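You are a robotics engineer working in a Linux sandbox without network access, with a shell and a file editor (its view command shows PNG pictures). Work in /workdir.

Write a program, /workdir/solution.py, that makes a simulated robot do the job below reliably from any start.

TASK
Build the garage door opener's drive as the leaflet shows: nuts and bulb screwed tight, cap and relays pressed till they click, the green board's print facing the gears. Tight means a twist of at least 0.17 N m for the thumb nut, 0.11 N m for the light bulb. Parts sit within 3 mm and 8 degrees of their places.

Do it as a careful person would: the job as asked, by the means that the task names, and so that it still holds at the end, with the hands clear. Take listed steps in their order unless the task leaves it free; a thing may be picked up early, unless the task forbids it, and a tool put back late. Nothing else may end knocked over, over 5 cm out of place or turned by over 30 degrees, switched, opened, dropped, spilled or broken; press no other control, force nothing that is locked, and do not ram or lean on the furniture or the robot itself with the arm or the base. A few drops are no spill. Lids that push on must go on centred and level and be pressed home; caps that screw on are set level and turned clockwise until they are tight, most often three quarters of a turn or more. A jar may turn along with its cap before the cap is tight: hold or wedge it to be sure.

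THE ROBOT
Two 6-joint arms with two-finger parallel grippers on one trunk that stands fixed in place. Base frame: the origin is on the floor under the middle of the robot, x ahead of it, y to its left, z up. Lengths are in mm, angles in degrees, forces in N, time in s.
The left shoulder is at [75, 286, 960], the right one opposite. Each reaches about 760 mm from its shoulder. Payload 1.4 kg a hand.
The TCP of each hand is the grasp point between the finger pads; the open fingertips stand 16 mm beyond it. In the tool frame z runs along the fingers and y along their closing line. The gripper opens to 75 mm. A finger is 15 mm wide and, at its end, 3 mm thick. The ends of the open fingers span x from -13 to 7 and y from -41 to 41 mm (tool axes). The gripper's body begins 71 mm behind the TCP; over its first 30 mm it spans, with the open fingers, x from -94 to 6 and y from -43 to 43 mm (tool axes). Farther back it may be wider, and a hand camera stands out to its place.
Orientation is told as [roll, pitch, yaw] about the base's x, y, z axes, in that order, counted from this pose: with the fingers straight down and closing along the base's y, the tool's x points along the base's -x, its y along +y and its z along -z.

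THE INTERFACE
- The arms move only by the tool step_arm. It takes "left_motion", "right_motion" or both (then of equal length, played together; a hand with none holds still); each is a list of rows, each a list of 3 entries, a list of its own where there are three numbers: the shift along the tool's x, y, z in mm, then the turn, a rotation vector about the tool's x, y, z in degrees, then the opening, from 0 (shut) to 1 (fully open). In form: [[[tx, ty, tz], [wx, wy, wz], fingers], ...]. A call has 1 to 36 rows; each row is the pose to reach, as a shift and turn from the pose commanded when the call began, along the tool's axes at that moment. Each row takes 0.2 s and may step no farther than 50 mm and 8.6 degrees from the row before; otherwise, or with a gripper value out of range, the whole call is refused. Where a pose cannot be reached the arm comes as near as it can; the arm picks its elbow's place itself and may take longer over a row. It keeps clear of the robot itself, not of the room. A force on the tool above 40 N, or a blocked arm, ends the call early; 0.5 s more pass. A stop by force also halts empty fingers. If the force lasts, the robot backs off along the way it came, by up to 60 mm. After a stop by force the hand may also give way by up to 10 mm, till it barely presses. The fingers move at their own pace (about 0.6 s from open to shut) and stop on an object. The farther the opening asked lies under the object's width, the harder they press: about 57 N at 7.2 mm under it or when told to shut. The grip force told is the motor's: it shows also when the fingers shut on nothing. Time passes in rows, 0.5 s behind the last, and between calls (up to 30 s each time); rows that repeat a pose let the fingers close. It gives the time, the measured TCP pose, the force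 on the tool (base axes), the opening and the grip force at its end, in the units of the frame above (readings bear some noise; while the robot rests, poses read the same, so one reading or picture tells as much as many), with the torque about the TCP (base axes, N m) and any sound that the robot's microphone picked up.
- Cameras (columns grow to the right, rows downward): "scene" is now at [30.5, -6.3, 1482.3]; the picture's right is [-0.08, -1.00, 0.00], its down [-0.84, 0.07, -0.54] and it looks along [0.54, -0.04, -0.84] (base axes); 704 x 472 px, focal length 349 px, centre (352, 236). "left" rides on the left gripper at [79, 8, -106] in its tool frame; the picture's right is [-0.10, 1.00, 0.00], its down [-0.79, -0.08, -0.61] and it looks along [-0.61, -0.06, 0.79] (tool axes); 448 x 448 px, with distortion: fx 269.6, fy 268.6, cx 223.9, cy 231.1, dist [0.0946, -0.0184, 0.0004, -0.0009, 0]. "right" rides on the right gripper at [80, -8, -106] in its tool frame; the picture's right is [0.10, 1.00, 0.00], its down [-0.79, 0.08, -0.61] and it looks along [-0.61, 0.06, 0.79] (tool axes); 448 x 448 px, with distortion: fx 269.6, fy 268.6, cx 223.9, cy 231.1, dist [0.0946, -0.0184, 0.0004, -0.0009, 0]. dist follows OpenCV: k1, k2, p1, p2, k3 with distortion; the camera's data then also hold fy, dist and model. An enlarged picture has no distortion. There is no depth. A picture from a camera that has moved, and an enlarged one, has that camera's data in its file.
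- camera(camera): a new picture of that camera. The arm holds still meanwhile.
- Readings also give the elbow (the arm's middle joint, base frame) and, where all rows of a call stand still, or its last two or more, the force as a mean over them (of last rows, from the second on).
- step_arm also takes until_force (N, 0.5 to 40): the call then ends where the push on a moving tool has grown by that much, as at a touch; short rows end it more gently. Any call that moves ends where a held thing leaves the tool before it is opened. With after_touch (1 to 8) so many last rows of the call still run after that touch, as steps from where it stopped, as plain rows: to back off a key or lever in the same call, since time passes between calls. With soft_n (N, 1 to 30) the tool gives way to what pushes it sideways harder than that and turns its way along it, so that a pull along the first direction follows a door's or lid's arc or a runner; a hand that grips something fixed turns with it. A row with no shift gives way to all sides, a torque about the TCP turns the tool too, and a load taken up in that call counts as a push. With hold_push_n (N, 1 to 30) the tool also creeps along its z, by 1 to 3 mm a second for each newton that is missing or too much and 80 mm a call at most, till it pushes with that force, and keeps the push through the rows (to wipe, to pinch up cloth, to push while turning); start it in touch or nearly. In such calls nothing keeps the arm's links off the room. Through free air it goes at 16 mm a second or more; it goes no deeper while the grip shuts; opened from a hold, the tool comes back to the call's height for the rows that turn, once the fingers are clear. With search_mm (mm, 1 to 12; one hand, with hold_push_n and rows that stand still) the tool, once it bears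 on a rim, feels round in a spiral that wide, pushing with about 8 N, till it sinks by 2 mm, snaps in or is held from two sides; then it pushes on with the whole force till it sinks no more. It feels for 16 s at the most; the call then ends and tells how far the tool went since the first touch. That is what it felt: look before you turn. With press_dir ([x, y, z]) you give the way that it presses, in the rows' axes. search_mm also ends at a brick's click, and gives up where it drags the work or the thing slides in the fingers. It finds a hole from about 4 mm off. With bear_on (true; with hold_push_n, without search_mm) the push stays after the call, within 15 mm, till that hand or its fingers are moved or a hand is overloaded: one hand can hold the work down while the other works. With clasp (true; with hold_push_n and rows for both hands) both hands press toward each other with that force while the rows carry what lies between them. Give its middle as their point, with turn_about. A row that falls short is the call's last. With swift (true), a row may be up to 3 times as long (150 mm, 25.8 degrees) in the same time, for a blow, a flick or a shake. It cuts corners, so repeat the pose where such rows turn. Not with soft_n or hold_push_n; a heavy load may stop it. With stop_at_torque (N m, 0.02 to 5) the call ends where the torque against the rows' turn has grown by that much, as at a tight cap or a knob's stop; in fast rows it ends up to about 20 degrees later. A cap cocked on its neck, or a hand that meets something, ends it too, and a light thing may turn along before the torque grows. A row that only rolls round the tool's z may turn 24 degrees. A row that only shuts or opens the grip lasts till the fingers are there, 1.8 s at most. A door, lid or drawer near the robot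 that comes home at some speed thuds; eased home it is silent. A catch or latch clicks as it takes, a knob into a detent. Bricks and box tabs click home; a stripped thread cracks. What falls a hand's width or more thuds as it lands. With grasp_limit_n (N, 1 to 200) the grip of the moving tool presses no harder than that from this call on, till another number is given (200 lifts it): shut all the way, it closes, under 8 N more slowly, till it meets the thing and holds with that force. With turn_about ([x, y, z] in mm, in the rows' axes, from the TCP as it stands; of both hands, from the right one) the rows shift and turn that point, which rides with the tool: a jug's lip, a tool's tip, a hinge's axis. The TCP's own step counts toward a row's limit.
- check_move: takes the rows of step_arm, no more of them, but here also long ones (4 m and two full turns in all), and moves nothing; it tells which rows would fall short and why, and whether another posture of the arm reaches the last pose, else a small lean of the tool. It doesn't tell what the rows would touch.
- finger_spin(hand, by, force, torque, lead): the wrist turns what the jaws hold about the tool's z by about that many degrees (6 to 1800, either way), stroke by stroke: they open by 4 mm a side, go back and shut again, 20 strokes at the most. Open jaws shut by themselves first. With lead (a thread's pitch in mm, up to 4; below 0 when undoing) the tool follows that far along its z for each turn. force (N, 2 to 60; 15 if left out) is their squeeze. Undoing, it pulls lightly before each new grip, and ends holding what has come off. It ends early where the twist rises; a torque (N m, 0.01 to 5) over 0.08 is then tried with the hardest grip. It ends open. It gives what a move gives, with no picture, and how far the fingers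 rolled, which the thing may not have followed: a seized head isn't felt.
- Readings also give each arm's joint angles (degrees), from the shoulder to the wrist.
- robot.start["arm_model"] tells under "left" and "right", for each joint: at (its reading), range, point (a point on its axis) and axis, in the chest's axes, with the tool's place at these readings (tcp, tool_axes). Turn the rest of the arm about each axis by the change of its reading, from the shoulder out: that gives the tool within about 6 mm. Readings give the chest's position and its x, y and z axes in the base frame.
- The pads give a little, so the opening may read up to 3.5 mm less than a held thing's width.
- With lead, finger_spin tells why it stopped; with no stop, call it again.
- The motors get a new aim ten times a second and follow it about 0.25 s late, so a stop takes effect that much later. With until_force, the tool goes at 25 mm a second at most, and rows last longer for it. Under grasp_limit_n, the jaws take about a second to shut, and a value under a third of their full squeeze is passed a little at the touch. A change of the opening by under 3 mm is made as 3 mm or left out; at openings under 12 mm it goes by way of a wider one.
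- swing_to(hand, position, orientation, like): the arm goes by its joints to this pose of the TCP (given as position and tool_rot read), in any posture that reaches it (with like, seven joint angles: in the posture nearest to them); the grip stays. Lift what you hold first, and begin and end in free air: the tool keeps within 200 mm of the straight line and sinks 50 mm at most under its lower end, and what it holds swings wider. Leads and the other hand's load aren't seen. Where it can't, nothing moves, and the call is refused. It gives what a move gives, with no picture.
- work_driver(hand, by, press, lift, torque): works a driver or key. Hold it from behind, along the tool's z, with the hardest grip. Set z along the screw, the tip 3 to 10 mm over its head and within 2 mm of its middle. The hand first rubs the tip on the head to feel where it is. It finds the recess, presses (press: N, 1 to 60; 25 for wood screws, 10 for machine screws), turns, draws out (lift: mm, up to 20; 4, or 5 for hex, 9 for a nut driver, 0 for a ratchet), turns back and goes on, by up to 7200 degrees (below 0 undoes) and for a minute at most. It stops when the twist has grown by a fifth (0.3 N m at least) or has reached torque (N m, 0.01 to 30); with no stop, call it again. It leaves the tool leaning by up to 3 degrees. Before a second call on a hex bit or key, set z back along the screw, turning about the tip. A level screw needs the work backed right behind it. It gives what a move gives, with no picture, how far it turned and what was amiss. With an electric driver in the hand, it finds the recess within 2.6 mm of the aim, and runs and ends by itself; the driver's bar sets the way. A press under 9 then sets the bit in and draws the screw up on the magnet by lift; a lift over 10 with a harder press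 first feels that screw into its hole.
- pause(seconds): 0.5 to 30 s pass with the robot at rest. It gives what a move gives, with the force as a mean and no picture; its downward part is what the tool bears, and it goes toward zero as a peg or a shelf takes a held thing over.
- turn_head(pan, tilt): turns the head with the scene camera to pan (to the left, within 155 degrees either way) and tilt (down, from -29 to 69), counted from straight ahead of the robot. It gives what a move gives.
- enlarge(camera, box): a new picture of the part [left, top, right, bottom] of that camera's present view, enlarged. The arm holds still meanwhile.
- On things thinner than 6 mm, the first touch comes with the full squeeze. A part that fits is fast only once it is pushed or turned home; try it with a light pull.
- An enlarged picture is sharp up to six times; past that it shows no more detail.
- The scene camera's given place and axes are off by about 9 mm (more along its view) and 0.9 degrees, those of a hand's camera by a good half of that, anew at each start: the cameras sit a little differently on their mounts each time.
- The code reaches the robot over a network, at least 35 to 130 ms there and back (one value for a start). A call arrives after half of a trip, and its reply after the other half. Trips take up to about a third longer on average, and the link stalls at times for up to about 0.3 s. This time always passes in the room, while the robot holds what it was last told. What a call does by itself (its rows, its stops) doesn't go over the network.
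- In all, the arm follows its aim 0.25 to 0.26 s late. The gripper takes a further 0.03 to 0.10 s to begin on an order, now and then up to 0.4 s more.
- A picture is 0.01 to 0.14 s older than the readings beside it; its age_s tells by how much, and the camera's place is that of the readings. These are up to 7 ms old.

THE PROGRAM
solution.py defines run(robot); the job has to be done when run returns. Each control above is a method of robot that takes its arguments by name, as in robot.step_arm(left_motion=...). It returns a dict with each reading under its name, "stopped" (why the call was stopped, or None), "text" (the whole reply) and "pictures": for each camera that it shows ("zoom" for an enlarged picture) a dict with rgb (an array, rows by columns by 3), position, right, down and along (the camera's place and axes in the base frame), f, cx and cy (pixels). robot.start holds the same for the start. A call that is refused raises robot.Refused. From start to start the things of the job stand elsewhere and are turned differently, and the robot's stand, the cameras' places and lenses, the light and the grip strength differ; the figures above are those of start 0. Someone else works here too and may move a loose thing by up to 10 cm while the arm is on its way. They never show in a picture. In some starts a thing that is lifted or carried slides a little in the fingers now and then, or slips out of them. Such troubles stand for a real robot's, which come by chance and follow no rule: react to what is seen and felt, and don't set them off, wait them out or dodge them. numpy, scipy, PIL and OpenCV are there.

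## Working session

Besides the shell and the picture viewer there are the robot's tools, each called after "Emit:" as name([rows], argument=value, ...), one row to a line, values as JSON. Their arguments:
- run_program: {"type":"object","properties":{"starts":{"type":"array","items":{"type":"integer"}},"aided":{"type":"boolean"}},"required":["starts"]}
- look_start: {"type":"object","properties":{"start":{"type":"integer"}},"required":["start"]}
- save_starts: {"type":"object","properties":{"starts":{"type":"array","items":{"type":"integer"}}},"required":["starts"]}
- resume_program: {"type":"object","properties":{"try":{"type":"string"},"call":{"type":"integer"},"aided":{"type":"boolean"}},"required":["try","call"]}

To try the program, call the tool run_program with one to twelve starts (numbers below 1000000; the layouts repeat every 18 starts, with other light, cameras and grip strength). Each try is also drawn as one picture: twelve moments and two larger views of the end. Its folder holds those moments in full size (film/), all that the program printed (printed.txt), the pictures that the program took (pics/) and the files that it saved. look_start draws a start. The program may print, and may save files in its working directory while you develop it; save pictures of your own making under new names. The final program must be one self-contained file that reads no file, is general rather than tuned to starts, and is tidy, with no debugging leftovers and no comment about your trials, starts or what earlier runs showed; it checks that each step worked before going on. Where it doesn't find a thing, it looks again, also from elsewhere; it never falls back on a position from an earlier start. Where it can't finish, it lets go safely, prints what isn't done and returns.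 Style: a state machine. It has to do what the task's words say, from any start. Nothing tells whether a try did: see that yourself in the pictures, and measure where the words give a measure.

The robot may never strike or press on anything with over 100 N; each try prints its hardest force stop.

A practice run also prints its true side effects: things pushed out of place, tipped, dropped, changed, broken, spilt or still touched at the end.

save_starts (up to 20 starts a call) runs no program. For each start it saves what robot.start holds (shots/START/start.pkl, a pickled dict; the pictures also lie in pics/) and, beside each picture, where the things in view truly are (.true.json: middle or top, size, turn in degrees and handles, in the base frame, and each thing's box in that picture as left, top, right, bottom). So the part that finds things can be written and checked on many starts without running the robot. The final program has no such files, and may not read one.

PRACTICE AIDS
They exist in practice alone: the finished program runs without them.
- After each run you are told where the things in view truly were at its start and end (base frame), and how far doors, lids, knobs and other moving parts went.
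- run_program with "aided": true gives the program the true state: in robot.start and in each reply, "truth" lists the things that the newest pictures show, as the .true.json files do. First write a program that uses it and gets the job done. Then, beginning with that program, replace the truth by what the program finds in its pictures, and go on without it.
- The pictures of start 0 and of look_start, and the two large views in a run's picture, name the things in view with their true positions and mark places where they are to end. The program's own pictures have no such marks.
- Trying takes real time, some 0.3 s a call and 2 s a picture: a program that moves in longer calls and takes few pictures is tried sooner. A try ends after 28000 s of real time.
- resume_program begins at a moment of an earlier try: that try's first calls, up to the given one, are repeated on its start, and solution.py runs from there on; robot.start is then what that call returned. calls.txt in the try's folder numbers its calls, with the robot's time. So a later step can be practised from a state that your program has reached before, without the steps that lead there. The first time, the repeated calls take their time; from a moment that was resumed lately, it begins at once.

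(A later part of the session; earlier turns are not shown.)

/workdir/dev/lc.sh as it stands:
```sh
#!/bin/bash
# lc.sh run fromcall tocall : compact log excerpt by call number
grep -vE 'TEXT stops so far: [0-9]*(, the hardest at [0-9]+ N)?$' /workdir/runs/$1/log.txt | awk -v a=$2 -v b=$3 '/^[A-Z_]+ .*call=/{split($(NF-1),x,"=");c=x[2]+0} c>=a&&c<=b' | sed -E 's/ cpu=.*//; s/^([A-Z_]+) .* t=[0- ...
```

Emit:
run_program(starts=[21,22,23,25,26,29,31,32,34,35], aided=false)

```text
start 21: the program ran to its end; ended at 2011 s after 1278 calls; force stops 0; side effects: none; picture: runs/017_start21/film.png
truly, at the start (base frame, mm): opener chassis middle [540.0, -20.0, 788.0], turned -90.0 degrees; flanged bushing middle [434.0, 173.0, 760.0], turned 24.0 degrees; flanged bushing middle [522.0, 401.0, 748.0], turned 74.0 degrees; drive shaft middle [610.0, 328.0, 804.0], turned -86.0 degrees; drive gear middle [536.0, 184.0, 766.0], turned -86.0 degrees; limit gear middle [427.0, 234.0, 763.0], turned -132.0 degrees; long spacer middle [615.0, 256.0, 787.0], turned -86.0 degrees; long spacer middle [620.0, 184.0, 787.0], turned -86.0 degrees; bearing plate middle [528.0, 290.0, 763.0], turned -86.0 degrees; chain sprocket middle [398.0, -407.0, 755.0], turned -135.0 degrees; start capacitor middle [589.0, -212.0, 786.0], turned 153.0 degrees; logic board middle [610.0, -305.0, 780.0], turned -90.0 degrees; thumb nut middle [446.0, -233.0, 759.0], turned -90.0 degrees; thumb nut middle [475.0, -311.0, 759.0], turned 146.0 degrees; shaft cap middle [491.0, -358.0, 759.0], turned -170.0 degrees; motor relay middle [394.0, -275.0, 756.0], turned 165.0 degrees
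truly, at the end (base frame, mm): opener chassis middle [538.0, -19.0, 788.0], turned -89.0 degrees; flanged bushing middle [533.0, 26.0, 818.0], turned -1.0 degrees; flanged bushing middle [533.0, 26.0, 761.0], turned 62.0 degrees; drive shaft middle [533.0, 26.0, 801.0], turned -146.0 degrees; drive gear middle [533.0, 26.0, 794.0], turned -16.0 degrees; limit gear middle [486.0, 25.0, 791.0], turned 129.0 degrees; long spacer middle [532.0, 69.0, 782.0], turned -71.0 degrees; long spacer middle [533.0, -19.0, 782.0], turned -57.0 degrees; bearing plate middle [532.0, 26.0, 819.0], turned -89.0 degrees; chain sprocket middle [533.0, 26.0, 835.0], turned 176.0 degrees; start capacitor middle [487.0, -46.0, 782.0], turned 138.0 degrees; logic board middle [606.0, 7.0, 775.0], turned -89.0 degrees; thumb nut middle [533.0, -18.0, 829.0], turned -146.0 degrees; thumb nut middle [532.0, 70.0, 829.0], turned 78.0 degrees; shaft cap middle [533.0, 26.0, 851.0], turned 145.0 degrees; motor relay middle [488.0, -126.0, 771.0], turned -89.0 degrees
failed: [] troubles: 2

start 22: the program ran to its end; ended at 1946 s after 1141 calls; force stops 0; side effects: none; picture: runs/017_start22/film.png
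truly, at the start (base frame, mm): opener chassis middle [494.0, 92.0, 788.0], turned -99.0 degrees; flanged bushing middle [395.0, 302.0, 760.0], turned 167.0 degrees; flanged bushing middle [391.0, 490.0, 751.0], turned 131.0 degrees; drive shaft middle [586.0, 429.0, 804.0], turned -93.0 degrees; drive gear middle [524.0, 292.0, 766.0], turned 0.0 degrees; limit gear middle [427.0, 388.0, 763.0], turned -59.0 degrees; long spacer middle [583.0, 357.0, 787.0], turned -93.0 degrees; long spacer middle [579.0, 285.0, 787.0], turned -93.0 degrees; bearing plate middle [501.0, 401.0, 763.0], turned -93.0 degrees; chain sprocket middle [394.0, -327.0, 755.0], turned 112.0 degrees; start capacitor middle [625.0, -189.0, 775.0], turned -121.0 degrees; logic board middle [560.0, -205.0, 780.0], turned -90.0 degrees; thumb nut middle [349.0, -211.0, 750.0], turned 121.0 degrees; thumb nut middle [422.0, -262.0, 759.0], turned 126.0 degrees; shaft cap middle [530.0, -265.0, 759.0], turned -142.0 degrees; motor relay middle [459.0, -97.0, 762.0], turned 88.0 degrees
truly, at the end (base frame, mm): opener chassis middle [448.0, 140.0, 788.0], turned -141.0 degrees; flanged bushing middle [479.0, 173.0, 761.0], turned 26.0 degrees; flanged bushing middle [479.0, 172.0, 818.0], turned -125.0 degrees; drive shaft middle [479.0, 173.0, 801.0], turned 142.0 degrees; drive gear middle [479.0, 173.0, 794.0], turned 31.0 degrees; limit gear middle [449.0, 208.0, 791.0], turned -78.0 degrees; long spacer middle [445.0, 144.0, 782.0], turned -113.0 degrees; long spacer middle [513.0, 201.0, 782.0], turned 167.0 degrees; bearing plate middle [479.0, 173.0, 819.0], turned 39.0 degrees; chain sprocket middle [479.0, 172.0, 835.0], turned 33.0 degrees; start capacitor middle [394.0, 164.0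, 782.0], turned 144.0 degrees; logic board middle [510.0, 104.0, 775.0], turned -141.0 degrees; thumb nut middle [513.0, 200.0, 829.0], turned -45.0 degrees; thumb nut middle [445.0, 144.0, 829.0], turned 72.0 degrees; shaft cap middle [479.0, 173.0, 851.0], turned -133.0 degrees; motor relay middle [333.0, 113.0, 771.0], turned -141.0 degrees
failed: ['bulb'] troubles: 6

start 23: the program ran to its end; ended at 1594 s after 1123 calls; force stops 0; side effects: none; picture: runs/017_start23/film.png
truly, at the start (base frame, mm): opener chassis middle [519.0, -122.0, 788.0], turned -97.0 degrees; flanged bushing middle [421.0, 69.0, 760.0], turned 90.0 degrees; flanged bushing middle [530.0, 292.0, 748.0], turned 15.0 degrees; drive shaft middle [622.0, 233.0, 804.0], turned -92.0 degrees; drive gear middle [533.0, 98.0, 766.0], turned -92.0 degrees; limit gear middle [478.0, 233.0, 763.0], turned -98.0 degrees; long spacer middle [620.0, 161.0, 787.0], turned -92.0 degrees; long spacer middle [617.0, 89.0, 787.0], turned -92.0 degrees; bearing plate middle [537.0, 204.0, 763.0], turned -92.0 degrees; chain sprocket middle [427.0, -526.0, 756.0], turned 95.0 degrees; start capacitor middle [708.0, -381.0, 775.0], turned 61.0 degrees; logic board middle [614.0, -402.0, 780.0], turned -89.0 degrees; thumb nut middle [403.0, -339.0, 751.0], turned -20.0 degrees; thumb nut middle [504.0, -431.0, 759.0], turned -21.0 degrees; shaft cap middle [424.0, -422.0, 759.0], turned 128.0 degrees; motor relay middle [484.0, -362.0, 762.0], turned -103.0 degrees
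truly, at the end (base frame, mm): opener chassis middle [520.0, -122.0, 788.0], turned -97.0 degrees; flanged bushing middle [520.0, -76.0, 818.0], turned -83.0 degrees; drive gear middle [520.0, -77.0, 794.0], turned -38.0 degrees; limit gear middle [473.0, -71.0, 791.0], turned -80.0 degrees; long spacer middle [524.0, -33.0, 782.0], turned -99.0 degrees; long spacer middle [515.0, -120.0, 782.0], turned -54.0 degrees; bearing plate middle [519.0, -77.0, 819.0], turned -97.0 degrees; chain sprocket middle [520.0, -76.0, 835.0], turned -162.0 degrees; start capacitor middle [465.0, -142.0, 782.0], turned 9.0 degrees; logic board middle [590.0, -105.0, 775.0], turned -97.0 degrees; thumb nut middle [403.0, -339.0, 751.0], turned -21.0 degrees; thumb nut middle [525.0, -33.0, 829.0], turned -93.0 degrees; shaft cap middle [520.0, -76.0, 851.0], turned 92.0 degrees; motor relay middle [460.0, -187.0, 771.0], turned -96.0 degrees; motor relay middle [456.0, -221.0, 771.0], turned 84.0 degrees; light bulb middle [591.0, -30.0, 794.0], turned 114.0 degrees
failed: ['second thumb nut'] troubles: 15

start 25: the program ran to its end; ended at 1212 s after 853 calls; force stops 0; side effects: none; picture: runs/017_start25/film.png
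truly, at the start (base frame, mm): opener chassis middle [491.0, -119.0, 788.0], turned -119.0 degrees; flanged bushing middle [421.0, 70.0, 760.0], turned 164.0 degrees; flanged bushing middle [418.0, 182.0, 760.0], turned -121.0 degrees; drive shaft middle [614.0, 237.0, 804.0], turned -90.0 degrees; drive gear middle [530.0, 99.0, 766.0], turned -90.0 degrees; limit gear middle [488.0, 301.0, 751.0], turned 171.0 degrees; long spacer middle [614.0, 165.0, 787.0], turned -90.0 degrees; long spacer middle [614.0, 93.0, 787.0], turned -90.0 degrees; bearing plate middle [530.0, 205.0, 763.0], turned -90.0 degrees; chain sprocket middle [435.0, -422.0, 760.0], turned -102.0 degrees; start capacitor middle [669.0, -282.0, 775.0], turned -152.0 degrees; logic board middle [610.0, -405.0, 780.0], turned -90.0 degrees; thumb nut middle [488.0, -308.0, 759.0], turned -180.0 degrees; thumb nut middle [546.0, -310.0, 759.0], turned 4.0 degrees; shaft cap middle [539.0, -450.0, 759.0], turned -28.0 degrees; motor relay middle [439.0, -505.0, 762.0], turned -117.0 degrees
truly, at the end (base frame, mm): opener chassis middle [491.0, -119.0, 788.0], turned -119.0 degrees; flanged bushing middle [510.0, -377.0, 764.0], turned -130.0 degrees; flanged bushing middle [460.0, -382.0, 760.0], turned -59.0 degrees; drive shaft middle [614.0, 237.0, 804.0], turned -90.0 degrees; drive gear middle [530.0, 99.0, 766.0], turned -90.0 degrees; limit gear middle [488.0, 301.0, 751.0], turned 171.0 degrees; long spacer middle [614.0, 165.0, 787.0], turned -90.0 degrees; long spacer middle [614.0, 93.0, 787.0], turned -90.0 degrees; bearing plate middle [530.0, 205.0, 763.0], turned -90.0 degrees; chain sprocket middle [435.0, -422.0, 760.0], turned -102.0 degrees; start capacitor middle [434.0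, -116.0, 782.0], turned 148.0 degrees; logic board middle [562.0, -131.0, 775.0], turned -119.0 degrees; thumb nut middle [488.0, -308.0, 759.0], turned -180.0 degrees; thumb nut middle [546.0, -310.0, 759.0], turned 4.0 degrees; shaft cap middle [539.0, -450.0, 759.0], turned -28.0 degrees; motor relay middle [410.0, -156.0, 771.0], turned -119.0 degrees
failed: ['lower bushing'] troubles: 5

start 26: the program ran to its end; ended at 2040 s after 1285 calls; force stops 0; side effects: none; picture: runs/017_start26/film.png
truly, at the start (base frame, mm): opener chassis middle [499.0, -76.0, 788.0], turned -94.0 degrees; flanged bushing middle [392.0, 211.0, 751.0], turned -137.0 degrees; flanged bushing middle [464.0, 175.0, 760.0], turned 137.0 degrees; drive shaft middle [614.0, 287.0, 804.0], turned -90.0 degrees; drive gear middle [530.0, 149.0, 766.0], turned -90.0 degrees; limit gear middle [468.0, 344.0, 756.0], turned -30.0 degrees; long spacer middle [614.0, 215.0, 787.0], turned -90.0 degrees; long spacer middle [614.0, 143.0, 787.0], turned -90.0 degrees; bearing plate middle [530.0, 255.0, 763.0], turned -90.0 degrees; chain sprocket middle [450.0, -464.0, 760.0], turned -11.0 degrees; start capacitor middle [712.0, -278.0, 757.0], turned -87.0 degrees; logic board middle [610.0, -355.0, 780.0], turned -90.0 degrees; thumb nut middle [490.0, -290.0, 759.0], turned -97.0 degrees; thumb nut middle [573.0, -303.0, 759.0], turned -19.0 degrees; shaft cap middle [440.0, -400.0, 759.0], turned -95.0 degrees; motor relay middle [578.0, -247.0, 762.0], turned 103.0 degrees
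truly, at the end (base frame, mm): opener chassis middle [499.0, -76.0, 788.0], turned -94.0 degrees; flanged bushing middle [497.0, -31.0, 818.0], turned 43.0 degrees; flanged bushing middle [497.0, -31.0, 761.0], turned 143.0 degrees; drive shaft middle [497.0, -31.0, 801.0], turned -143.0 degrees; drive gear middle [497.0, -31.0, 794.0], turned -60.0 degrees; limit gear middle [450.0, -28.0, 791.0], turned 138.0 degrees; long spacer middle [500.0, 13.0, 782.0], turned -94.0 degrees; long spacer middle [493.0, -74.0, 782.0], turned -79.0 degrees; bearing plate middle [497.0, -31.0, 819.0], turned -95.0 degrees; chain sprocket middle [497.0, -30.0, 835.0], turned 5.0 degrees; start capacitor middle [445.0, -98.0, 782.0], turned -47.0 degrees; logic board middle [568.0, -55.0, 775.0], turned -94.0 degrees; thumb nut middle [494.0, -74.0, 829.0], turned 150.0 degrees; thumb nut middle [500.0, 13.0, 829.0], turned -107.0 degrees; shaft cap middle [497.0, -31.0, 851.0], turned 35.0 degrees; motor relay middle [440.0, -178.0, 771.0], turned -94.0 degrees
failed: [] troubles: 4

start 29: the program ran to its end; ended at 2109 s after 1312 calls; force stops 0; side effects: none; picture: runs/017_start29/film.png
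truly, at the start (base frame, mm): opener chassis middle [538.0, -21.0, 788.0], turned -91.0 degrees; flanged bushing middle [462.0, 202.0, 760.0], turned -34.0 degrees; flanged bushing middle [423.0, 330.0, 760.0], turned 46.0 degrees; drive shaft middle [614.0, 337.0, 804.0], turned -90.0 degrees; drive gear middle [530.0, 199.0, 766.0], turned -90.0 degrees; limit gear middle [564.0, 403.0, 751.0], turned -139.0 degrees; long spacer middle [614.0, 265.0, 787.0], turned -90.0 degrees; long spacer middle [614.0, 193.0, 787.0], turned -90.0 degrees; bearing plate middle [530.0, 305.0, 763.0], turned -90.0 degrees; chain sprocket middle [444.0, -405.0, 760.0], turned 116.0 degrees; start capacitor middle [675.0, -187.0, 775.0], turned 66.0 degrees; logic board middle [614.0, -296.0, 780.0], turned -89.0 degrees; thumb nut middle [421.0, -271.0, 759.0], turned 155.0 degrees; thumb nut middle [501.0, -364.0, 759.0], turned 140.0 degrees; shaft cap middle [540.0, -158.0, 747.0], turned 37.0 degrees; motor relay middle [440.0, -317.0, 762.0], turned -120.0 degrees
truly, at the end (base frame, mm): opener chassis middle [537.0, -21.0, 788.0], turned -91.0 degrees; flanged bushing middle [533.0, 23.0, 818.0], turned -94.0 degrees; flanged bushing middle [533.0, 24.0, 761.0], turned 43.0 degrees; drive shaft middle [533.0, 24.0, 801.0], turned -138.0 degrees; drive gear middle [534.0, 23.0, 794.0], turned -9.0 degrees; limit gear middle [487.0, 25.0, 791.0], turned -38.0 degrees; long spacer middle [534.0, 68.0, 782.0], turned -78.0 degrees; long spacer middle [532.0, -20.0, 782.0], turned -48.0 degrees; bearing plate middle [532.0, 24.0, 819.0], turned -91.0 degrees; chain sprocket middle [533.0, 23.0, 835.0], turned 176.0 degrees; start capacitor middle [486.0, -46.0, 782.0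], turned 33.0 degrees; logic board middle [606.0, 3.0, 775.0], turned -91.0 degrees; thumb nut middle [534.0, 68.0, 829.0], turned -16.0 degrees; thumb nut middle [532.0, -20.0, 829.0], turned 77.0 degrees; shaft cap middle [533.0, 24.0, 851.0], turned 78.0 degrees; motor relay middle [484.0, -92.0, 771.0], turned -90.0 degrees
failed: ['first thumb nut'] troubles: 11

start 31: the program ran to its end; ended at 1929 s after 1177 calls; force stops 0; side effects: none; picture: runs/017_start31/film.png
truly, at the start (base frame, mm): opener chassis middle [514.0, 72.0, 788.0], turned -86.0 degrees; flanged bushing middle [367.0, 268.0, 748.0], turned -167.0 degrees; flanged bushing middle [438.0, 466.0, 760.0], turned 124.0 degrees; drive shaft middle [614.0, 437.0, 804.0], turned -90.0 degrees; drive gear middle [397.0, 389.0, 762.0], turned 17.0 degrees; limit gear middle [577.0, 503.0, 751.0], turned 9.0 degrees; long spacer middle [614.0, 365.0, 787.0], turned -90.0 degrees; bearing plate middle [530.0, 405.0, 763.0], turned -90.0 degrees; chain sprocket middle [441.0, -219.0, 760.0], turned 0.0 degrees; start capacitor middle [705.0, -171.0, 757.0], turned -90.0 degrees; logic board middle [610.0, -205.0, 780.0], turned -90.0 degrees; thumb nut middle [461.0, -326.0, 752.0], turned 0.0 degrees; thumb nut middle [401.0, -90.0, 750.0], turned 170.0 degrees; shaft cap middle [520.0, -161.0, 759.0], turned 112.0 degrees; motor relay middle [439.0, -176.0, 762.0], turned -118.0 degrees; motor relay middle [489.0, -247.0, 762.0], turned -118.0 degrees
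truly, at the end (base frame, mm): opener chassis middle [514.0, 72.0, 788.0], turned -86.0 degrees; flanged bushing middle [505.0, 116.0, 818.0], turned -93.0 degrees; flanged bushing middle [505.0, 116.0, 761.0], turned 38.0 degrees; drive shaft middle [505.0, 116.0, 801.0], turned -175.0 degrees; drive gear middle [505.0, 116.0, 794.0], turned -161.0 degrees; limit gear middle [459.0, 113.0, 791.0], turned -50.0 degrees; long spacer middle [509.0, 72.0, 782.0], turned -161.0 degrees; long spacer middle [503.0, 160.0, 782.0], turned -131.0 degrees; bearing plate middle [506.0, 117.0, 819.0], turned -86.0 degrees; chain sprocket middle [505.0, 116.0, 835.0], turned -20.0 degrees; start capacitor middle [464.0, 43.0, 782.0], turned -20.0 degrees; logic board middle [580.0, 102.0, 775.0], turned -86.0 degrees; thumb nut middle [503.0, 160.0, 829.0], turned 36.0 degrees; thumb nut middle [401.0, -90.0, 750.0], turned 170.0 degrees; shaft cap middle [505.0, 116.0, 851.0], turned 41.0 degrees; motor relay middle [467.0, -4.0, 771.0], turned -86.0 degrees
failed: ['second thumb nut', 'bulb'] troubles: 12

start 32: the program ran to its end; ended at 2067 s after 1237 calls; force stops 0; side effects: none; picture: runs/017_start32/film.png
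truly, at the start (base frame, mm): opener chassis middle [525.0, 59.0, 788.0], turned -87.0 degrees; flanged bushing middle [414.0, 295.0, 760.0], turned 131.0 degrees; flanged bushing middle [427.0, 409.0, 760.0], turned 168.0 degrees; drive shaft middle [614.0, 436.0, 804.0], turned -92.0 degrees; drive gear middle [502.0, 299.0, 766.0], turned 73.0 degrees; limit gear middle [470.0, 501.0, 751.0], turned 129.0 degrees; long spacer middle [611.0, 364.0, 787.0], turned -92.0 degrees; long spacer middle [609.0, 292.0, 787.0], turned -92.0 degrees; bearing plate middle [529.0, 406.0, 763.0], turned -92.0 degrees; chain sprocket middle [417.0, -262.0, 760.0], turned 93.0 degrees; start capacitor middle [700.0, -215.0, 758.0], turned 88.0 degrees; logic board middle [610.0, -205.0, 780.0], turned -90.0 degrees; thumb nut middle [533.0, -293.0, 759.0], turned -151.0 degrees; thumb nut middle [458.0, -326.0, 750.0], turned 165.0 degrees; shaft cap middle [500.0, -102.0, 759.0], turned 19.0 degrees; motor relay middle [565.0, -187.0, 762.0], turned -97.0 degrees
truly, at the end (base frame, mm): opener chassis middle [528.0, 62.0, 788.0], turned -89.0 degrees; flanged bushing middle [521.0, 107.0, 761.0], turned -149.0 degrees; flanged bushing middle [521.0, 107.0, 818.0], turned 129.0 degrees; drive shaft middle [521.0, 107.0, 801.0], turned 180.0 degrees; drive gear middle [522.0, 107.0, 794.0], turned 79.0 degrees; limit gear middle [475.0, 105.0, 791.0], turned -62.0 degrees; long spacer middle [523.0, 62.0, 782.0], turned -60.0 degrees; long spacer middle [521.0, 151.0, 782.0], turned -61.0 degrees; bearing plate middle [521.0, 107.0, 819.0], turned 91.0 degrees; chain sprocket middle [522.0, 106.0, 835.0], turned 72.0 degrees; start capacitor middle [476.0, 35.0, 782.0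], turned 87.0 degrees; logic board middle [595.0, 88.0, 775.0], turned -89.0 degrees; thumb nut middle [523.0, 63.0, 829.0], turned 124.0 degrees; thumb nut middle [521.0, 151.0, 829.0], turned -103.0 degrees; shaft cap middle [521.0, 107.0, 851.0], turned 50.0 degrees; motor relay middle [478.0, -45.0, 771.0], turned -88.0 degrees
failed: [] troubles: 2

start 34: the program ran to its end; ended at 1376 s after 917 calls; force stops 0; side effects: none; picture: runs/017_start34/film.png
truly, at the start (base frame, mm): opener chassis middle [503.0, -22.0, 788.0], turned -121.0 degrees; flanged bushing middle [374.0, 195.0, 760.0], turned 5.0 degrees; flanged bushing middle [513.0, 413.0, 748.0], turned -3.0 degrees; drive shaft middle [564.0, 337.0, 804.0], turned -90.0 degrees; drive gear middle [448.0, 191.0, 766.0], turned 97.0 degrees; limit gear middle [418.0, 384.0, 759.0], turned -153.0 degrees; long spacer middle [564.0, 265.0, 787.0], turned -90.0 degrees; long spacer middle [564.0, 193.0, 787.0], turned -90.0 degrees; bearing plate middle [480.0, 305.0, 763.0], turned -90.0 degrees; chain sprocket middle [419.0, -400.0, 760.0], turned 30.0 degrees; start capacitor middle [620.0, -332.0, 775.0], turned -4.0 degrees; logic board middle [560.0, -305.0, 780.0], turned -90.0 degrees; thumb nut middle [401.0, -273.0, 759.0], turned 176.0 degrees; thumb nut middle [414.0, -323.0, 759.0], turned -141.0 degrees; shaft cap middle [519.0, -201.0, 759.0], turned 100.0 degrees; motor relay middle [484.0, -357.0, 762.0], turned -102.0 degrees
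truly, at the end (base frame, mm): opener chassis middle [503.0, -22.0, 788.0], turned -121.0 degrees; flanged bushing middle [521.0, 19.0, 761.0], turned 141.0 degrees; flanged bushing middle [513.0, 413.0, 748.0], turned -3.0 degrees; drive shaft middle [521.0, 19.0, 801.0], turned -105.0 degrees; drive gear middle [521.0, 19.0, 794.0], turned 86.0 degrees; limit gear middle [481.0, 43.0, 791.0], turned 21.0 degrees; long spacer middle [499.0, -19.0, 782.0], turned -17.0 degrees; long spacer middle [544.0, 57.0, 782.0], turned -77.0 degrees; bearing plate middle [521.0, 19.0, 819.0], turned 59.0 degrees; chain sprocket middle [418.0, -400.0, 760.0], turned 30.0 degrees; start capacitor middle [445.0, -17.0, 782.0], turned -64.0 degrees; logic board middle [574.0, -35.0, 775.0], turned -121.0 degrees; thumb nut middle [400.0, -273.0, 759.0], turned 175.0 degrees; thumb nut middle [413.0, -323.0, 759.0], turned -141.0 degrees; shaft cap middle [583.0, -158.0, 747.0], turned -66.0 degrees; motor relay middle [421.0, -58.0, 771.0], turned -121.0 degrees
failed: ['upper bushing', 'board'] troubles: 10

start 35: the program ran to its end; ended at 2074 s after 1238 calls; force stops 0; side effects: none; picture: runs/017_start35/film.png
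truly, at the start (base frame, mm): opener chassis middle [498.0, 41.0, 788.0], turned -98.0 degrees; flanged bushing middle [401.0, 235.0, 760.0], turned -87.0 degrees; flanged bushing middle [521.0, 459.0, 748.0], turned -1.0 degrees; drive shaft middle [562.0, 386.0, 804.0], turned -87.0 degrees; drive gear middle [484.0, 244.0, 766.0], turned -87.0 degrees; limit gear middle [414.0, 380.0, 763.0], turned -162.0 degrees; long spacer middle [565.0, 314.0, 787.0], turned -87.0 degrees; long spacer middle [568.0, 242.0, 787.0], turned -87.0 degrees; bearing plate middle [480.0, 350.0, 763.0], turned -87.0 degrees; chain sprocket middle [369.0, -297.0, 758.0], turned -14.0 degrees; start capacitor middle [676.0, -236.0, 757.0], turned -90.0 degrees; logic board middle [573.0, -265.0, 780.0], turned -89.0 degrees; thumb nut middle [375.0, -166.0, 759.0], turned -84.0 degrees; thumb nut middle [461.0, -288.0, 759.0], turned 144.0 degrees; shaft cap middle [337.0, -225.0, 747.0], turned -81.0 degrees; motor relay middle [456.0, -126.0, 753.0], turned 100.0 degrees
truly, at the end (base frame, mm): opener chassis middle [498.0, 41.0, 788.0], turned -98.0 degrees; flanged bushing middle [499.0, 86.0, 761.0], turned -8.0 degrees; flanged bushing middle [499.0, 85.0, 818.0], turned -113.0 degrees; drive shaft middle [499.0, 86.0, 801.0], turned 174.0 degrees; drive gear middle [499.0, 86.0, 794.0], turned -133.0 degrees; limit gear middle [453.0, 92.0, 791.0], turned 33.0 degrees; long spacer middle [505.0, 129.0, 782.0], turned -112.0 degrees; long spacer middle [493.0, 42.0, 782.0], turned -51.0 degrees; bearing plate middle [499.0, 85.0, 819.0], turned -98.0 degrees; chain sprocket middle [499.0, 86.0, 835.0], turned -28.0 degrees; start capacitor middle [443.0, 23.0, 782.0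], turned -124.0 degrees; logic board middle [490.0, 261.0, 756.0], turned -42.0 degrees; thumb nut middle [506.0, 130.0, 829.0], turned -114.0 degrees; thumb nut middle [493.0, 42.0, 829.0], turned 51.0 degrees; shaft cap middle [499.0, 86.0, 851.0], turned -137.0 degrees; motor relay middle [436.0, -23.0, 771.0], turned -98.0 degrees
failed: ['board'] troubles: 7
```

```bash
cd /workdir/runs; cat > ../dev/tr.sh <<'E'
#!/bin/bash
cd /workdir/runs; for r in "$@"; do echo "== $r"; awk '/^[A-Z_]+ .*call=/{c=$1"@"substr($(NF-1),6)} /!!/{$1="";print c,$0} /thud|crack/{print c,"THUD"}' $r/log.txt | sed -E 's/stopped: stopped in row [0-9]+ \([a-z ]+\)//; s/; the commanded.*//' | cut -c1-115 | grep -v "not done\|is built"; done
E
chmod +x ../dev/tr.sh; ../dev/tr.sh 017_start*
```

```text
== 017_start21
APPROACH@54  lower bushing: the part is no longer where it was
GRASP@1031  second relay: the fingers did not close on the part
== 017_start22
APPROACH@697  sprocket: no hand can take the part
SCREW@1021  bulb: the left arm was : the held thing left the tool
SCREW@1086  bulb: the left arm was : the held thing left the tool
SCREW@1102  bulb: the left arm was : the held thing left the tool
VERIFY@1117  bulb: the part is not to be seen on its thread
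SCREW@1128  bulb: the left arm was : the held thing left the tool
== 017_start23
STUDY@359  first thumb nut: it found no way there; nothing moved
LOCATE@366  first thumb nut: the right arm has fallen short
STUDY@601  second thumb nut: the right arm has fallen short
STUDY@608  second thumb nut: the right arm has fallen short
STUDY@615  second thumb nut: the right arm has fallen short
STUDY@622  second thumb nut: the right arm has fallen short
STUDY@629  second thumb nut: the right arm has fallen short
INSPECT@796  first relay: the part is not to be seen in the fingers
INSPECT@797  first relay: the part is not to be seen in the fingers
INSPECT@798  first relay: the part is not to be seen in the fingers
SET_DOWN@799  first relay: the part has been put down to be taken anew
INSPECT@857  second relay: the part is not to be seen in the fingers
INSPECT@858  second relay: the part is not to be seen in the fingers
INSPECT@859  second relay: the part is not to be seen in the fingers
SET_DOWN@860  second relay: the part has been put down to be taken anew
== 017_start25
GRASP@66  lower bushing: the right arm was : the held thing left the tool
SET_DOWN@170  lower bushing: the part has been put down to be taken anew
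INSERT@231  lower bushing: the part does not go in
SET_DOWN@291  lower bushing: the part has been put down to be taken anew
INSERT@354  lower bushing: the part does not go in
== 017_start26
SET_DOWN@147  lower bushing: the part has been put down to be taken anew
GRASP@167  lower bushing: the fingers did not close on the part
APPROACH@853  sprocket: the part is no longer where it was
STUDY@860  sprocket: the part is not where it seemed to be
== 017_start29
INSERT@142  limit gear: the left arm has fallen short
INSERT@150  limit gear: the left arm has fallen short
RECOVER@152  limit gear: the left arm has fallen short
SET_DOWN@154  limit gear: the part has been put down to be taken anew
SCREW@476  first thumb nut: the fingers did not close on the part
SCREW@492  first thumb nut: the left arm was : the held thing left the tool
SCREW@549  first thumb nut: the left arm was : the held thing left the tool
SCREW@572  first thumb nut: the left arm was : the held thing left the tool
SCREW@671  first thumb nut: the left arm was : the held thing left the tool
STUDY@719  second thumb nut: the part is not where it seemed to be
APPROACH@1130  second relay: the part is no longer where it was
== 017_start31
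STUDY@356  first thumb nut: no hand gets near the part
GRASP@370  first thumb nut: the right arm has fallen short
STUDY@571  second thumb nut: no hand gets near the part
STUDY@574  second thumb nut: no hand gets near the part
STUDY@577  second thumb nut: no hand gets near the part
STUDY@580  second thumb nut: no hand gets near the part
STUDY@583  second thumb nut: no hand gets near the part
SCREW@1003  bulb: the left arm was : the held thing left the tool
SCREW@1073  bulb: the left arm was : the held thing left the tool
SCREW@1100  bulb: the left arm was : the held thing left the tool
SCREW@1128  bulb: the left arm was : the held thing left the tool
SCREW@1156  bulb: the left arm was : the held thing left the tool
== 017_start32
STUDY@304  upper bushing: the part is not where it seemed to be
SCREW@1131  bulb: the left arm was : the held thing left the tool
== 017_start34
APPROACH@382  upper bushing: the part is no longer where it was
APPROACH@392  upper bushing: the part is no longer where it was
APPROACH@406  upper bushing: the part is no longer where it was
APPROACH@420  upper bushing: the part is no longer where it was
APPROACH@434  upper bushing: the part is no longer where it was
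HANDOVER@464  board: the fingers did not close on the part
HANDOVER@487  board: the fingers did not close on the part
SET_DOWN@504  board: the part has been put down to be taken anew
STUDY@513  board: the part is not where it seemed to be
VERIFY@601  board: the part does not sit in its place
== 017_start35
APPROACH@313  upper bushing: the part is no longer where it was
SET_DOWN@907  board: the part has been put down to be taken anew
APPROACH@920  board: no hand can take the part
APPROACH@927  board: no hand can take the part
APPROACH@934  board: no hand can take the part
APPROACH@941  board: no hand can take the part
SCREW@1137  bulb: the left arm was : the held thing left the tool
```

```bash
cd /workdir; dev/lc.sh 017_start22 985 1141 | cut -c1-1500; sed -n '/^ *1060 /,/^ *1090 /p' runs/017_start22/calls.txt | cut -c1-160 | tail -14
```

```text
INSPECT@989 | #194 sight r 0.63 131 [0.33 0.42 0.86] turn 1.90 | seat cost 1007.33 0.00 held [-52.7 -0.7 8.5] [1.00 0.00 -0.03] 
HANDOVER@990 | #195 sight r 0.64 130 [-0.11 -0.08 0.11] turn 1.10 | #196 sight l 0.69 98 [-0.9 -1.1 0.5] turn 2.10 | #197 sight l 0.69 99 [1.2 1.6 -0.1] turn 0.60 | reached [-1.1 -0.1 -0.3] | closed 42.90 45.00 [-1.8 0.9 -0.2] 
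INSPECT@1005 | #198 sight l 0.62 133 [-2.0 -0.4 -0.4] turn 2.00 | seat cost 0.27 0.00 held [16.7 -0.3 58.1] [-0.31 0.01 -0.95] 
CARRY@1006 | #199 bearings l 0.76 394 [-0.35 -0.33 0.37] | chassis 0.71 630.40 [-0.14 0.03 0.00 -0.00 -0.00 0.00] | #200 watch l 0.75 82 [-0.3 0.8 -0.2 1.1 0.2 0.0] | #201 sight l 0.62 130 [0.02 -0.08 0.12] turn 1.40 
INSERT@1010 | lag l [-0.0 0.7 -1.2 0.9 0.3 -0.2] | #202 bearings l 0.76 351 [-0.93 -0.14 -0.07] | chassis 0.70 618.00 [-0.16 0.03 -0.00 -0.00 -0.00 0.00] | #203 watch l 0.75 87 [-0.27 0.12 0.36 -0.21 -0.10 0.00] | aligned [-1.0 -0.1 23.3] | lowered 0 [1.7 0.8 14.6] | lowered 0 [0.2 0.2 7.8] 
RELEASE@1015 
VERIFY@1018 | #204 bearings l 0.75 348 [0.05 -0.55 0.27] | #205 sight l 0.64 134 [-0.2 -0.2 1.8] turn 0.70 | verify 0.64 [-0.1 -0.4 9.6] [0.2 9.6 0.7] 
SCREW@1021 | screwing left [150.0 15.0] 30.00 9.60 | #206 bearings l 0.74 216 [-0.6 1.6 -1.0] | #207 bearings l 0.75 186 [0.9 0.6 1.4] | stroke 14 [0.07 0.07 0.04] | stroke 14 [0.06 0.10 0.08] | stroke 14 [0.06 0.08 0.08] | stroke 14 [0.10 0.05 0.03] | stroke 14 [0.06 0.07 0.03] | stroke 14 [0.07 0.06 0.07] | stroke 14 [0.10 0.50 0.02] | TEXT stopped in row 7 (left hand): the held thing left the tool | !! bulb: the left arm was stopped: stopped in row 7 (left hand): the held thing left the tool 
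RECOVER@1079 | lag l [-0.0 -0.5 0.3 -1.4 0.2 -0.2] 
VERIFY@1083 | #208 bearings l 0.75 220 [-0.03 -0.06 -0.78] | #209 sight l 0.71 119 [-0.0 0.3 -1.3] turn 0.40 | verify 0.71 [0.06 0.02 0.33] [0.19 0.33 0.37] 
SCREW@1086 | screwing left [150.0 15.0] 30.00 0.33 | #210 bearings l 0.72 191 [-0.3 -2.0 0.1] | #211 bearings l 0.70 153 [0.58 -0.35 -0.19] | TEXT stopped in row 7 (left hand): the held thing left the tool | !! bulb: the left arm was stopped: stopped in row 7 (left hand): the held thing left the tool 
RECOVER@1095 
VERIFY@1099 | #212 bearings l 0.72 217 [0.0 2.3 0.0] | #213 sight l 0.69 120 [0.26 0.40 -0.41] turn 0.30 | verify 0.69 [0.11 -0.01 0.30] [0.10 0.30 0.29] 
SCREW@1102 | screwing left [150.0 15.0] 30.00 0.30 | #214 bearings l 0.73 209 [0.2 1.1 -0.0] | #215 bearings l 0.67 149 [0.51 -0.40 -0.23] | TEXT stopped in row 3 (left hand): the held thing left the tool | !! bulb: the left arm was stopped: stopped in row 3 (left hand): the held thing left the tool 
RECOVER@1113 
VERIFY@1117 | #216 bearings l 0.29 186 [-0.4 -2.6 3.8] | #217 bearings l 0.45 186 [-1.8 8.5 9.0] | #218 sight l 0.15 134 [2.4 -2.7 -0.1] turn 0.60 | #219 bearings l 0.33 200 [-21.1 -1.5 20.1] | #220 bearings l 0.29 164 [-7.1 18.9 15.6] | #221 sight l 0.18 141 [1.6 4.0 13.4] turn 0.40 | #222 bearings l 0.34 374 [0.3 -0.5 8.4] | #223 bearings l 0.34 446 [6.2 3.4 17.0] | #224 sight l 0.48 136 [-10.8 -7.5 8.8] turn 0.70 | !! bulb: the part is not to be seen on its thread 
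SCREW@1128 | screwing left [150.0 15.0] 30.00 0.30 | #225 bearings l 0.34 148 [-6.0 -13.4 11.4] | #226 bearings l 0.46 192 [2.3 11.7 7.1] | #227 bearings l 0.44 136 [-3.0 2.3 0.4] | #228 bearings l 0.34 147 [8.9 9.2 11.3] | TEXT stopped in row 5 (left hand): the held thing left the tool | !! bulb: the left arm was stopped: stopped in row 5 (left hand): the held thing left the tool 
FINISH@1137 | lag l [-0.5 -0.8 0.8 -1.9 1.6 -0.5] | !! not done: bulb 
NEXT@1141 
FINISH@1141 | !! the drive is built 
1077 1827.5 s step_arm
1078 1830.1 s step_arm
1079 1832.4 s step_arm
1080 1833.2 s swing_to
1081 1834.2 s step_arm
1082 1839.3 s step_arm
1083 1844.1 s step_arm
1084 1845.6 s step_arm
1085 1845.7 s enlarge
1086 1845.9 s enlarge
1087 1846.8 s step_arm
1088 1848.8 s step_arm
1089 1848.9 s enlarge
1090 1850.9 s step_arm
```

```bash
cd /workdir; dev/lc.sh 017_start29 470 600 | cut -c1-1100; dev/lc.sh 017_start32 1120 1240 | cut -c1-1200
```

```text
VERIFY@473 | #102 bearings l 0.81 145 [-1.1 0.3 -0.4] | #103 sight l 0.61 122 [1.8 2.4 -3.0] turn 0.70 | verify 0.61 [-0.8 -0.5 2.9] [1.0 2.9 0.7] 
SCREW@476 | screwing left [135.0 0.0] 35.00 2.87 | #104 bearings l 0.88 35 [-0.57 -0.49 0.82] | #105 bearings l 0.66 131 [5.1 -3.3 -1.2] | !! first thumb nut: the fingers did not close on the part 
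RECOVER@483 
VERIFY@485 | #106 bearings l 0.83 81 [-4.4 -0.2 2.1] | #107 sight l 0.64 109 [7.7 1.1 -3.2] turn 0.90 | #108 bearings l 0.78 647 [-1.3 -1.1 -0.2] | #109 sight l 0.64 114 [0.19 -0.15 -0.54] turn 1.40 | verify 0.64 [-0.2 -0.0 2.6] [0.0 2.6 1.4] 
SCREW@492 | screwing left [135.0 0.0] 30.00 2.58 | #110 bearings l 0.87 109 [-0.3 1.2 -0.4] | #111 bearings l 0.82 81 [0.45 -0.16 0.51] | stroke 44 [0.05 0.06 0.02] | stroke 44 [0.03 0.07 0.04] | lag l [-0.0 -1.1 0.9 -0.7 -0.3 -0.2] | stroke 44 [0.08 0.06 0.01] | lag l [-0.0 -1.2 1.2 -1.0 -0.2 -0.5] | stroke 44 [0.04 0.09 0.07] | lag l [0.0 -1.0 0.7 -0.5 0.0 -0.2] | stroke 44 [0.08 0.07 0.00] | stroke 44 [0.11 0.03 0.07] | TEXT stopped in row 4 (left hand): the held thing left the tool | !! first thumb nut: the left arm was stopped: stopped in row 4 (left hand): the held thing left the tool 
RECOVER@543 
VERIFY@546 | #112 bearings l 0.84 134 [0.4 -0.1 1.2] | #113 sight l 0.63 101 [0.9 0.5 -1.0] turn 0.90 | verify 0.63 [0.06 0.01 -0.02] [0.12 -0.02 0.89] 
SCREW@549 | screwing left [135.0 0.0] 30.00 0.00 | #114 bearings l 0.79 121 [-1.6 0.5 0.0] | #115 bearings l 0.70 90 [-0.9 -0.0 2.0] | stroke 44 [0.15 0.22 0.29] | TEXT stopped in row 6 (left hand): the held thing left the tool | !! first thumb nut: the left arm was stopped: stopped in row 6 (left hand): the held thing left the tool 
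RECOVER@565 
VERIFY@569 | #116 bearings l 0.81 158 [1.5 0.2 -2.5] | #117 sight l 0.64 98 [0.94 0.51 -0.76] turn 0.80 | verify 0.64 [0.11 0.05 -0.01] [0.16 -0.01 0.80] 
SCREW@572 | screwing left [135.0 0.0] 30.00 0.00 | #118 bearings l 0.83 99 [3.2 -0.1 2.5] | #119 bearings l 0.62 104 [-2.9 1.3 -1.2] | TEXT stopped in row 7 (left hand): the held thing left the tool | !! first thumb nut: the left arm was stopped: stopped in row 7 (left hand): the held thing left the tool 
RECOVER@580 
VERIFY@583 | #120 bearings l 0.77 103 [-0.2 -0.2 1.6] | #121 sight l 0.60 122 [2.0 1.2 0.1] turn 1.20 | verify 0.60 [0.1 0.1 1.6] [0.2 1.6 1.2] 
SCREW@586 | screwing left [135.0 0.0] 30.00 1.64 | #122 bearings l 0.74 117 [-0.71 -0.15 -0.50] | #123 bearings l 0.68 84 [0.7 1.0 0.2] | stroke 44 [0.23 0.20 0.20] | stroke 50.60 [0.14 0.23 0.22] | stroke 58.19 [0.19 0.25 0.21] | stroke 66.00 [0.20 0.23 0.23] | stroke 66.00 [0.17 0.24 0.25] | stroke 66.00 [0.19 0.21 0.24] | stroke 66.00 [0.19 0.20 0.19] | stroke 66.00 [0.15 0.22 0.26] | stroke 66.00 [0.19 0.18 0.24] | stroke 66.00 [0.21 0.27 0.20] | lag l [-0.1 -0.4 1.3 -1.1 -0.3 -0.3] 

RELEASE@1125 
VERIFY@1128 | #233 bearings l 0.77 181 [0.1 1.2 -0.0] | #234 sight l 0.63 129 [0.0 -0.1 1.5] turn 0.20 | verify 0.63 [-0.0 -0.1 9.2] [0.1 9.2 0.2] 
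SCREW@1131 | screwing left [135.0 15.0] 35.00 9.23 | #235 bearings l 0.62 41 [2.4 1.1 -0.4] | #236 bearings l 0.86 8 [-1.4 1.4 3.7] | stroke 14 [0.06 0.09 0.04] | stroke 14 [0.07 0.03 0.04] | stroke 14 [0.07 0.05 0.03] | stroke 14 [0.07 0.09 0.04] | stroke 14 [0.03 0.06 0.00] | stroke 14 [0.07 0.08 0.05] | stroke 14 [0.05 0.07 0.04] | stroke 14 [0.23 0.36 0.30] | TEXT stopped in row 5 (left hand): the held thing left the tool | !! bulb: the left arm was stopped: stopped in row 5 (left hand): the held thing left the tool 
RECOVER@1197 
VERIFY@1201 | #237 bearings l 0.70 34 [-0.9 -3.0 2.3] | #238 sight l 0.61 53 [0.3 1.1 -0.5] turn 0.00 | #239 bearings l 0.72 317 [-0.1 -2.7 -0.2] | #240 sight l 0.69 123 [-0.36 -0.22 -0.05] turn 0.60 | verify 0.69 [0.02 -0.42 0.51] [0.33 0.50 0.60] 
SCREW@1208 | screwing left [135.0 15.0] 35.00 0.50 | #241 bearings l 0.68 19 [-2.8 -0.9 5.9] | #242 bearings l 0.51 43 [2.3 12.8 -6.2] | stroke 14 [0.30 0.43 0.36] | stroke 14 [0.37 0.51 0.36] | lag l [0.1 0.9 -1.1 0.5 -0.1 -0.3] 
VERIFY@1229 | #243 bearings l 0.69 23 [-0.3 -0.8 2.5] | #244 sight l 0.32 38 [-4.3 0.7 0.5] turn 0.00 | #245 bearings l 0.74 299 [-0.25 0.18 0.61] | #246 sight l 0.70 124 [-0.78 -0.38 0.71] turn 0.50 | verify 0.70 [0.31 -0.53 0.11] [0.63 0.11 0.55] 
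NEXT@1236 
FINISH@1236 | !! the drive is built 
```

```bash
cd /workdir/runs; for r in 017_start*; do echo "== $r"; awk '/^SCREW/{printf "\n %s%s@%s ",$2,"",substr($(NF-1),6)} /screwing/{printf "%s lean%d h%.1f:",substr($2,1,1),$5,$6} /stroke/{gsub(/[\[\]]/,"");printf " %s%d,%d,%d",($2==44||$2==14?"":"q"int($2)":"),$3*100,$4*100,$5*100} /left the tool/&&/!!/{printf " LEFT"} /did not close/{printf " NOCLOSE"}' $r/log.txt | cut -c1-200 | grep -v '^$'; done 2>&1 | sed 's/ NOCLOSE$//' | head -90
```

```text
== 017_start21
 first@433 l lean30 h7.7: 8,6,7 4,5,10 5,3,7 4,10,3 7,8,6 10,8,6 6,10,8 2,9,4 11,9,5 9,7,5
 first@513 l lean30 h3.5: 6,7,3 5,4,2 10,8,4 6,7,8 5,9,3 9,4,7 2,8,5 11,4,5 27,38,24 32,44,22
 second@628 r lean40 h7.6: 10,8,4 10,8,3 10,8,12 7,10,5 2,10,1 11,7,4 6,9,8 11,3,2 7,8,5 6,6,3
 second@708 r lean40 h3.5: 8,12,6 10,7,4 7,0,3 4,9,0 7,5,9 7,6,10 6,11,3 10,2,5 36,25,11 33,26,18
 bulb@1152 l lean35 h9.4: 7,8,4 2,10,7 8,11,3 6,8,6 7,11,1 4,13,2 8,9,4 3,9,7 10,9,6 8,9,3
 bulb@1235 l lean35 h1.8: 9,4,6 5,21,23 q16:35,30,15 q16:36,28,15
== 017_start22
 first@365 l lean10 h7.7: 8,2,7 6,9,0 9,9,7 7,6,7 11,4,1 12,8,5 10,5,7 6,7,7 9,5,4 8,9,6
 first@444 l lean10 h2.4: 9,9,4 5,8,6 6,6,4 13,4,8 6,7,1 8,6,7 45,18,34 32,12,28
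 second@540 l lean10 h7.2: 8,3,1 3,3,3 7,6,4 4,5,9 6,9,9 4,7,9 8,7,3 7,6,11 8,3,3 7,4,5
 second@619 l lean10 h2.7: 9,8,6 9,8,4 6,9,7 8,5,3 9,7,9 10,8,7 20,41,24 32,48,27
 bulb@1021 l lean30 h9.6: 7,7,4 6,10,8 6,8,8 10,5,3 6,7,3 7,6,7 10,50,2 LEFT
 bulb@1086 l lean30 h0.3: LEFT
 bulb@1102 l lean30 h0.3: LEFT
 bulb@1128 l lean30 h0.3: LEFT
== 017_start23
 first@406 r lean30 h7.9: 8,9,7 15,6,3 10,7,2 7,11,3 6,6,5 10,12,3 10,12,6 8,9,4 12,10,9 5,9,8
 first@486 r lean30 h4.1: 10,7,6 6,4,5 3,9,2 9,9,-2 9,3,2 10,8,0 5,5,6 6,2,10 9,8,2 4,11,5
 first@566 r lean30 h0.4: 13,25,11 q50:28,48,42 q50:23,51,24
 bulb@938 r lean35 h9.5: 6,9,9 12,7,2 7,10,8 5,7,4 7,4,9 9,5,4 7,8,6 9,6,5 8,5,9 9,9,9
 bulb@1018 r lean35 h4.7: 3,6,4 8,7,7 8,8,6 4,11,5 10,10,11 10,6,12 8,5,2 5,5,6 8,6,11 7,7,6
 bulb@1097 r lean35 h0.8: 21,43,42 60,55,43
== 017_start25
 LEFT
 bulb@670 r lean35 h9.0: 6,7,7 10,6,9 4,6,6 7,6,10 7,11,7 6,3,8 10,6,5 13,9,8 10,7,0 7,6,8
 bulb@749 r lean35 h4.9: 7,6,7 9,6,6 4,5,8 3,9,4 9,8,4 11,5,13 6,11,9 9,4,6 8,12,8 9,8,20
 bulb@828 r lean35 h0.5: 31,37,27 47,45,34
== 017_start26

 first@502 l lean30 h7.6: 9,6,-1 6,4,3 7,5,1 9,7,7 9,7,3 7,7,5 7,7,5 8,5,7 9,8,0 8,4,6
 first@581 l lean30 h3.4: 5,7,7 6,8,6 7,10,4 9,7,4 4,4,3 1,7,2 7,9,6 5,8,5 20,50,28 26,38,34
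 second@694 r lean10 h7.3: 7,6,1 11,7,4 9,5,3 9,7,8 6,7,6 3,7,4 8,6,3 7,3,6 5,8,9 7,7,8
 second@764 r lean10 h2.1: 10,2,6 7,8,8 7,4,5 6,8,4 8,6,3 6,3,8 45,15,32 42,18,26
 bulb@1157 l lean35 h9.5: 6,5,6 5,8,8 6,9,3 4,1,-2 8,6,3 12,6,4 11,9,6 8,8,11 8,5,4 8,6,4
 bulb@1242 l lean35 h1.7: 5,3,7 4,13,22 q16:38,41,24 q16:51,28,47
== 017_start29
 first@394 l lean30 h8.0: 9,10,7 5,7,3 8,9,5 5,5,8 4,6,6 11,8,4 6,5,3 2,10,8 8,5,6 5,9,7
 first@476 l lean35 h2.9:
 first@492 l lean30 h2.6: 5,6,2 3,7,4 8,6,1 4,9,7 8,7,0 11,3,7 LEFT
 first@549 l lean30 h0.0: 15,22,28 LEFT
 first@572 l lean30 h0.0: LEFT
 first@586 l lean30 h1.6: 23,20,20 q50:14,23,22 q58:19,25,21 q66:20,23,23 q66:17,24,25 q66:19,21,24 q66:19,20,19 q66:15,22,26 q66:19,18,24 q66:21,27,20
 first@671 l lean30 h0.0: 21,20,27 q50:23,24,24 q58:21,26,21 LEFT
 second@760 r lean40 h8.5: 12,8,3 8,7,5 12,9,6 9,6,3 4,7,6 11,11,9 4,6,4 6,6,11 9,4,4 8,6,3
 second@841 r lean40 h3.4: 11,8,9 8,9,6 12,9,-2 7,8,3 7,9,5 5,7,6 6,6,2 7,9,10 24,36,26 22,32,22
 bulb@1228 l lean40 h9.2: 5,7,2 10,4,3 3,10,9 3,10,4 6,8,2 8,7,2 5,8,2 6,8,6 9,37,24 27,34,26
== 017_start31
 first@413 l lean10 h7.5: 4,5,5 7,8,11 8,10,8 8,5,4 7,7,2 3,6,6 7,6,6 8,7,5 6,9,1 2,5,6
 first@494 l lean10 h2.6: 8,7,8 6,4,8 6,7,7 6,8,6 9,7,6 3,4,9 13,28,15 q50:37,48,28 q50:34,44,35
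 bulb@1003 l lean30 h9.3: 8,8,5 11,7,6 9,7,7 8,9,3 9,5,4 7,5,4 11,49,42 LEFT
 bulb@1073 l lean30 h0.3: 64,35,37 LEFT
 bulb@1100 l lean30 h0.3: 38,42,42 LEFT
 bulb@1128 l lean30 h0.7: 44,41,40 LEFT
 bulb@1156 l lean30 h0.7: 34,36,48 LEFT
== 017_start32
 first@383 l lean10 h8.0: 7,5,5 8,5,1 5,7,8 7,3,8 7,3,5 6,7,6 7,7,5 8,4,7 12,6,7 5,7,3
 first@455 l lean10 h2.6: 7,6,3 3,8,8 4,5,3 4,4,2 5,5,4 6,7,9 31,39,33 37,46,28
 second@551 l lean30 h7.7: 7,6,4 6,6,3 7,9,7 7,1,2 6,4,4 4,8,5 6,3,6 8,6,4 9,6,3 9,5,4
 second@632 l lean30 h3.3: 6,6,5 8,4,4 9,9,3 11,6,4 6,4,4 6,6,2 9,4,6 8,4,6 41,23,17 43,27,24
 bulb@1131 l lean35 h9.2: 6,9,4 7,3,4 7,5,3 7,9,4 3,6,0 7,8,5 5,7,4 23,36,30 LEFT
 bulb@1208 l lean35 h0.5: 30,43,36 37,51,36
== 017_start34
 NOCLOSE
 bulb@793 l lean40 h9.3: -2,8,3 6,5,3 7,15,13 q16:9,5,3 q16:3,6,6 q16:8,5,5 q16:9,9,10 q16:6,10,7 q16:7,8,4 q16:7,10,7
 bulb@874 l lean40 h1.9: 8,6,9 5,12,17 q16:35,27,24 q16:36,36,28
== 017_start35
 first@383 l lean10 h7.8: 6,1,6 5,7,6 6,8,3 3,4,4 8,8,7 7,10,4 5,8,9 7,8,5 6,7,2 6,5,5
 first@463 l lean10 h2.5: 4,5,7 7,9,5 5,9,3 8,6,5 4,9,10 7,8,10 40,46,44 45,54,42
 second@561 l lean20 h7.5: 6,6,9 6,9,8 5,7,5 5,9,7 8,8,6 8,8,6 7,6,4 8,7,5 6,5,4 6,13,3
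 second@642 l lean20 h2.6: 5,7,9 7,3,5 8,6,8 8,4,5 13,7,4 9,7,4 27,52,32 48,48,32
 bulb@1137 l lean35 h9.3: 8,10,5 10,7,5 9,9,4 10,4,6 7,10,8 7,8,4 5,6,2 22,55,32 LEFT
 bulb@1208 l lean35 h0.1: 47,42,28 46,47,24
```

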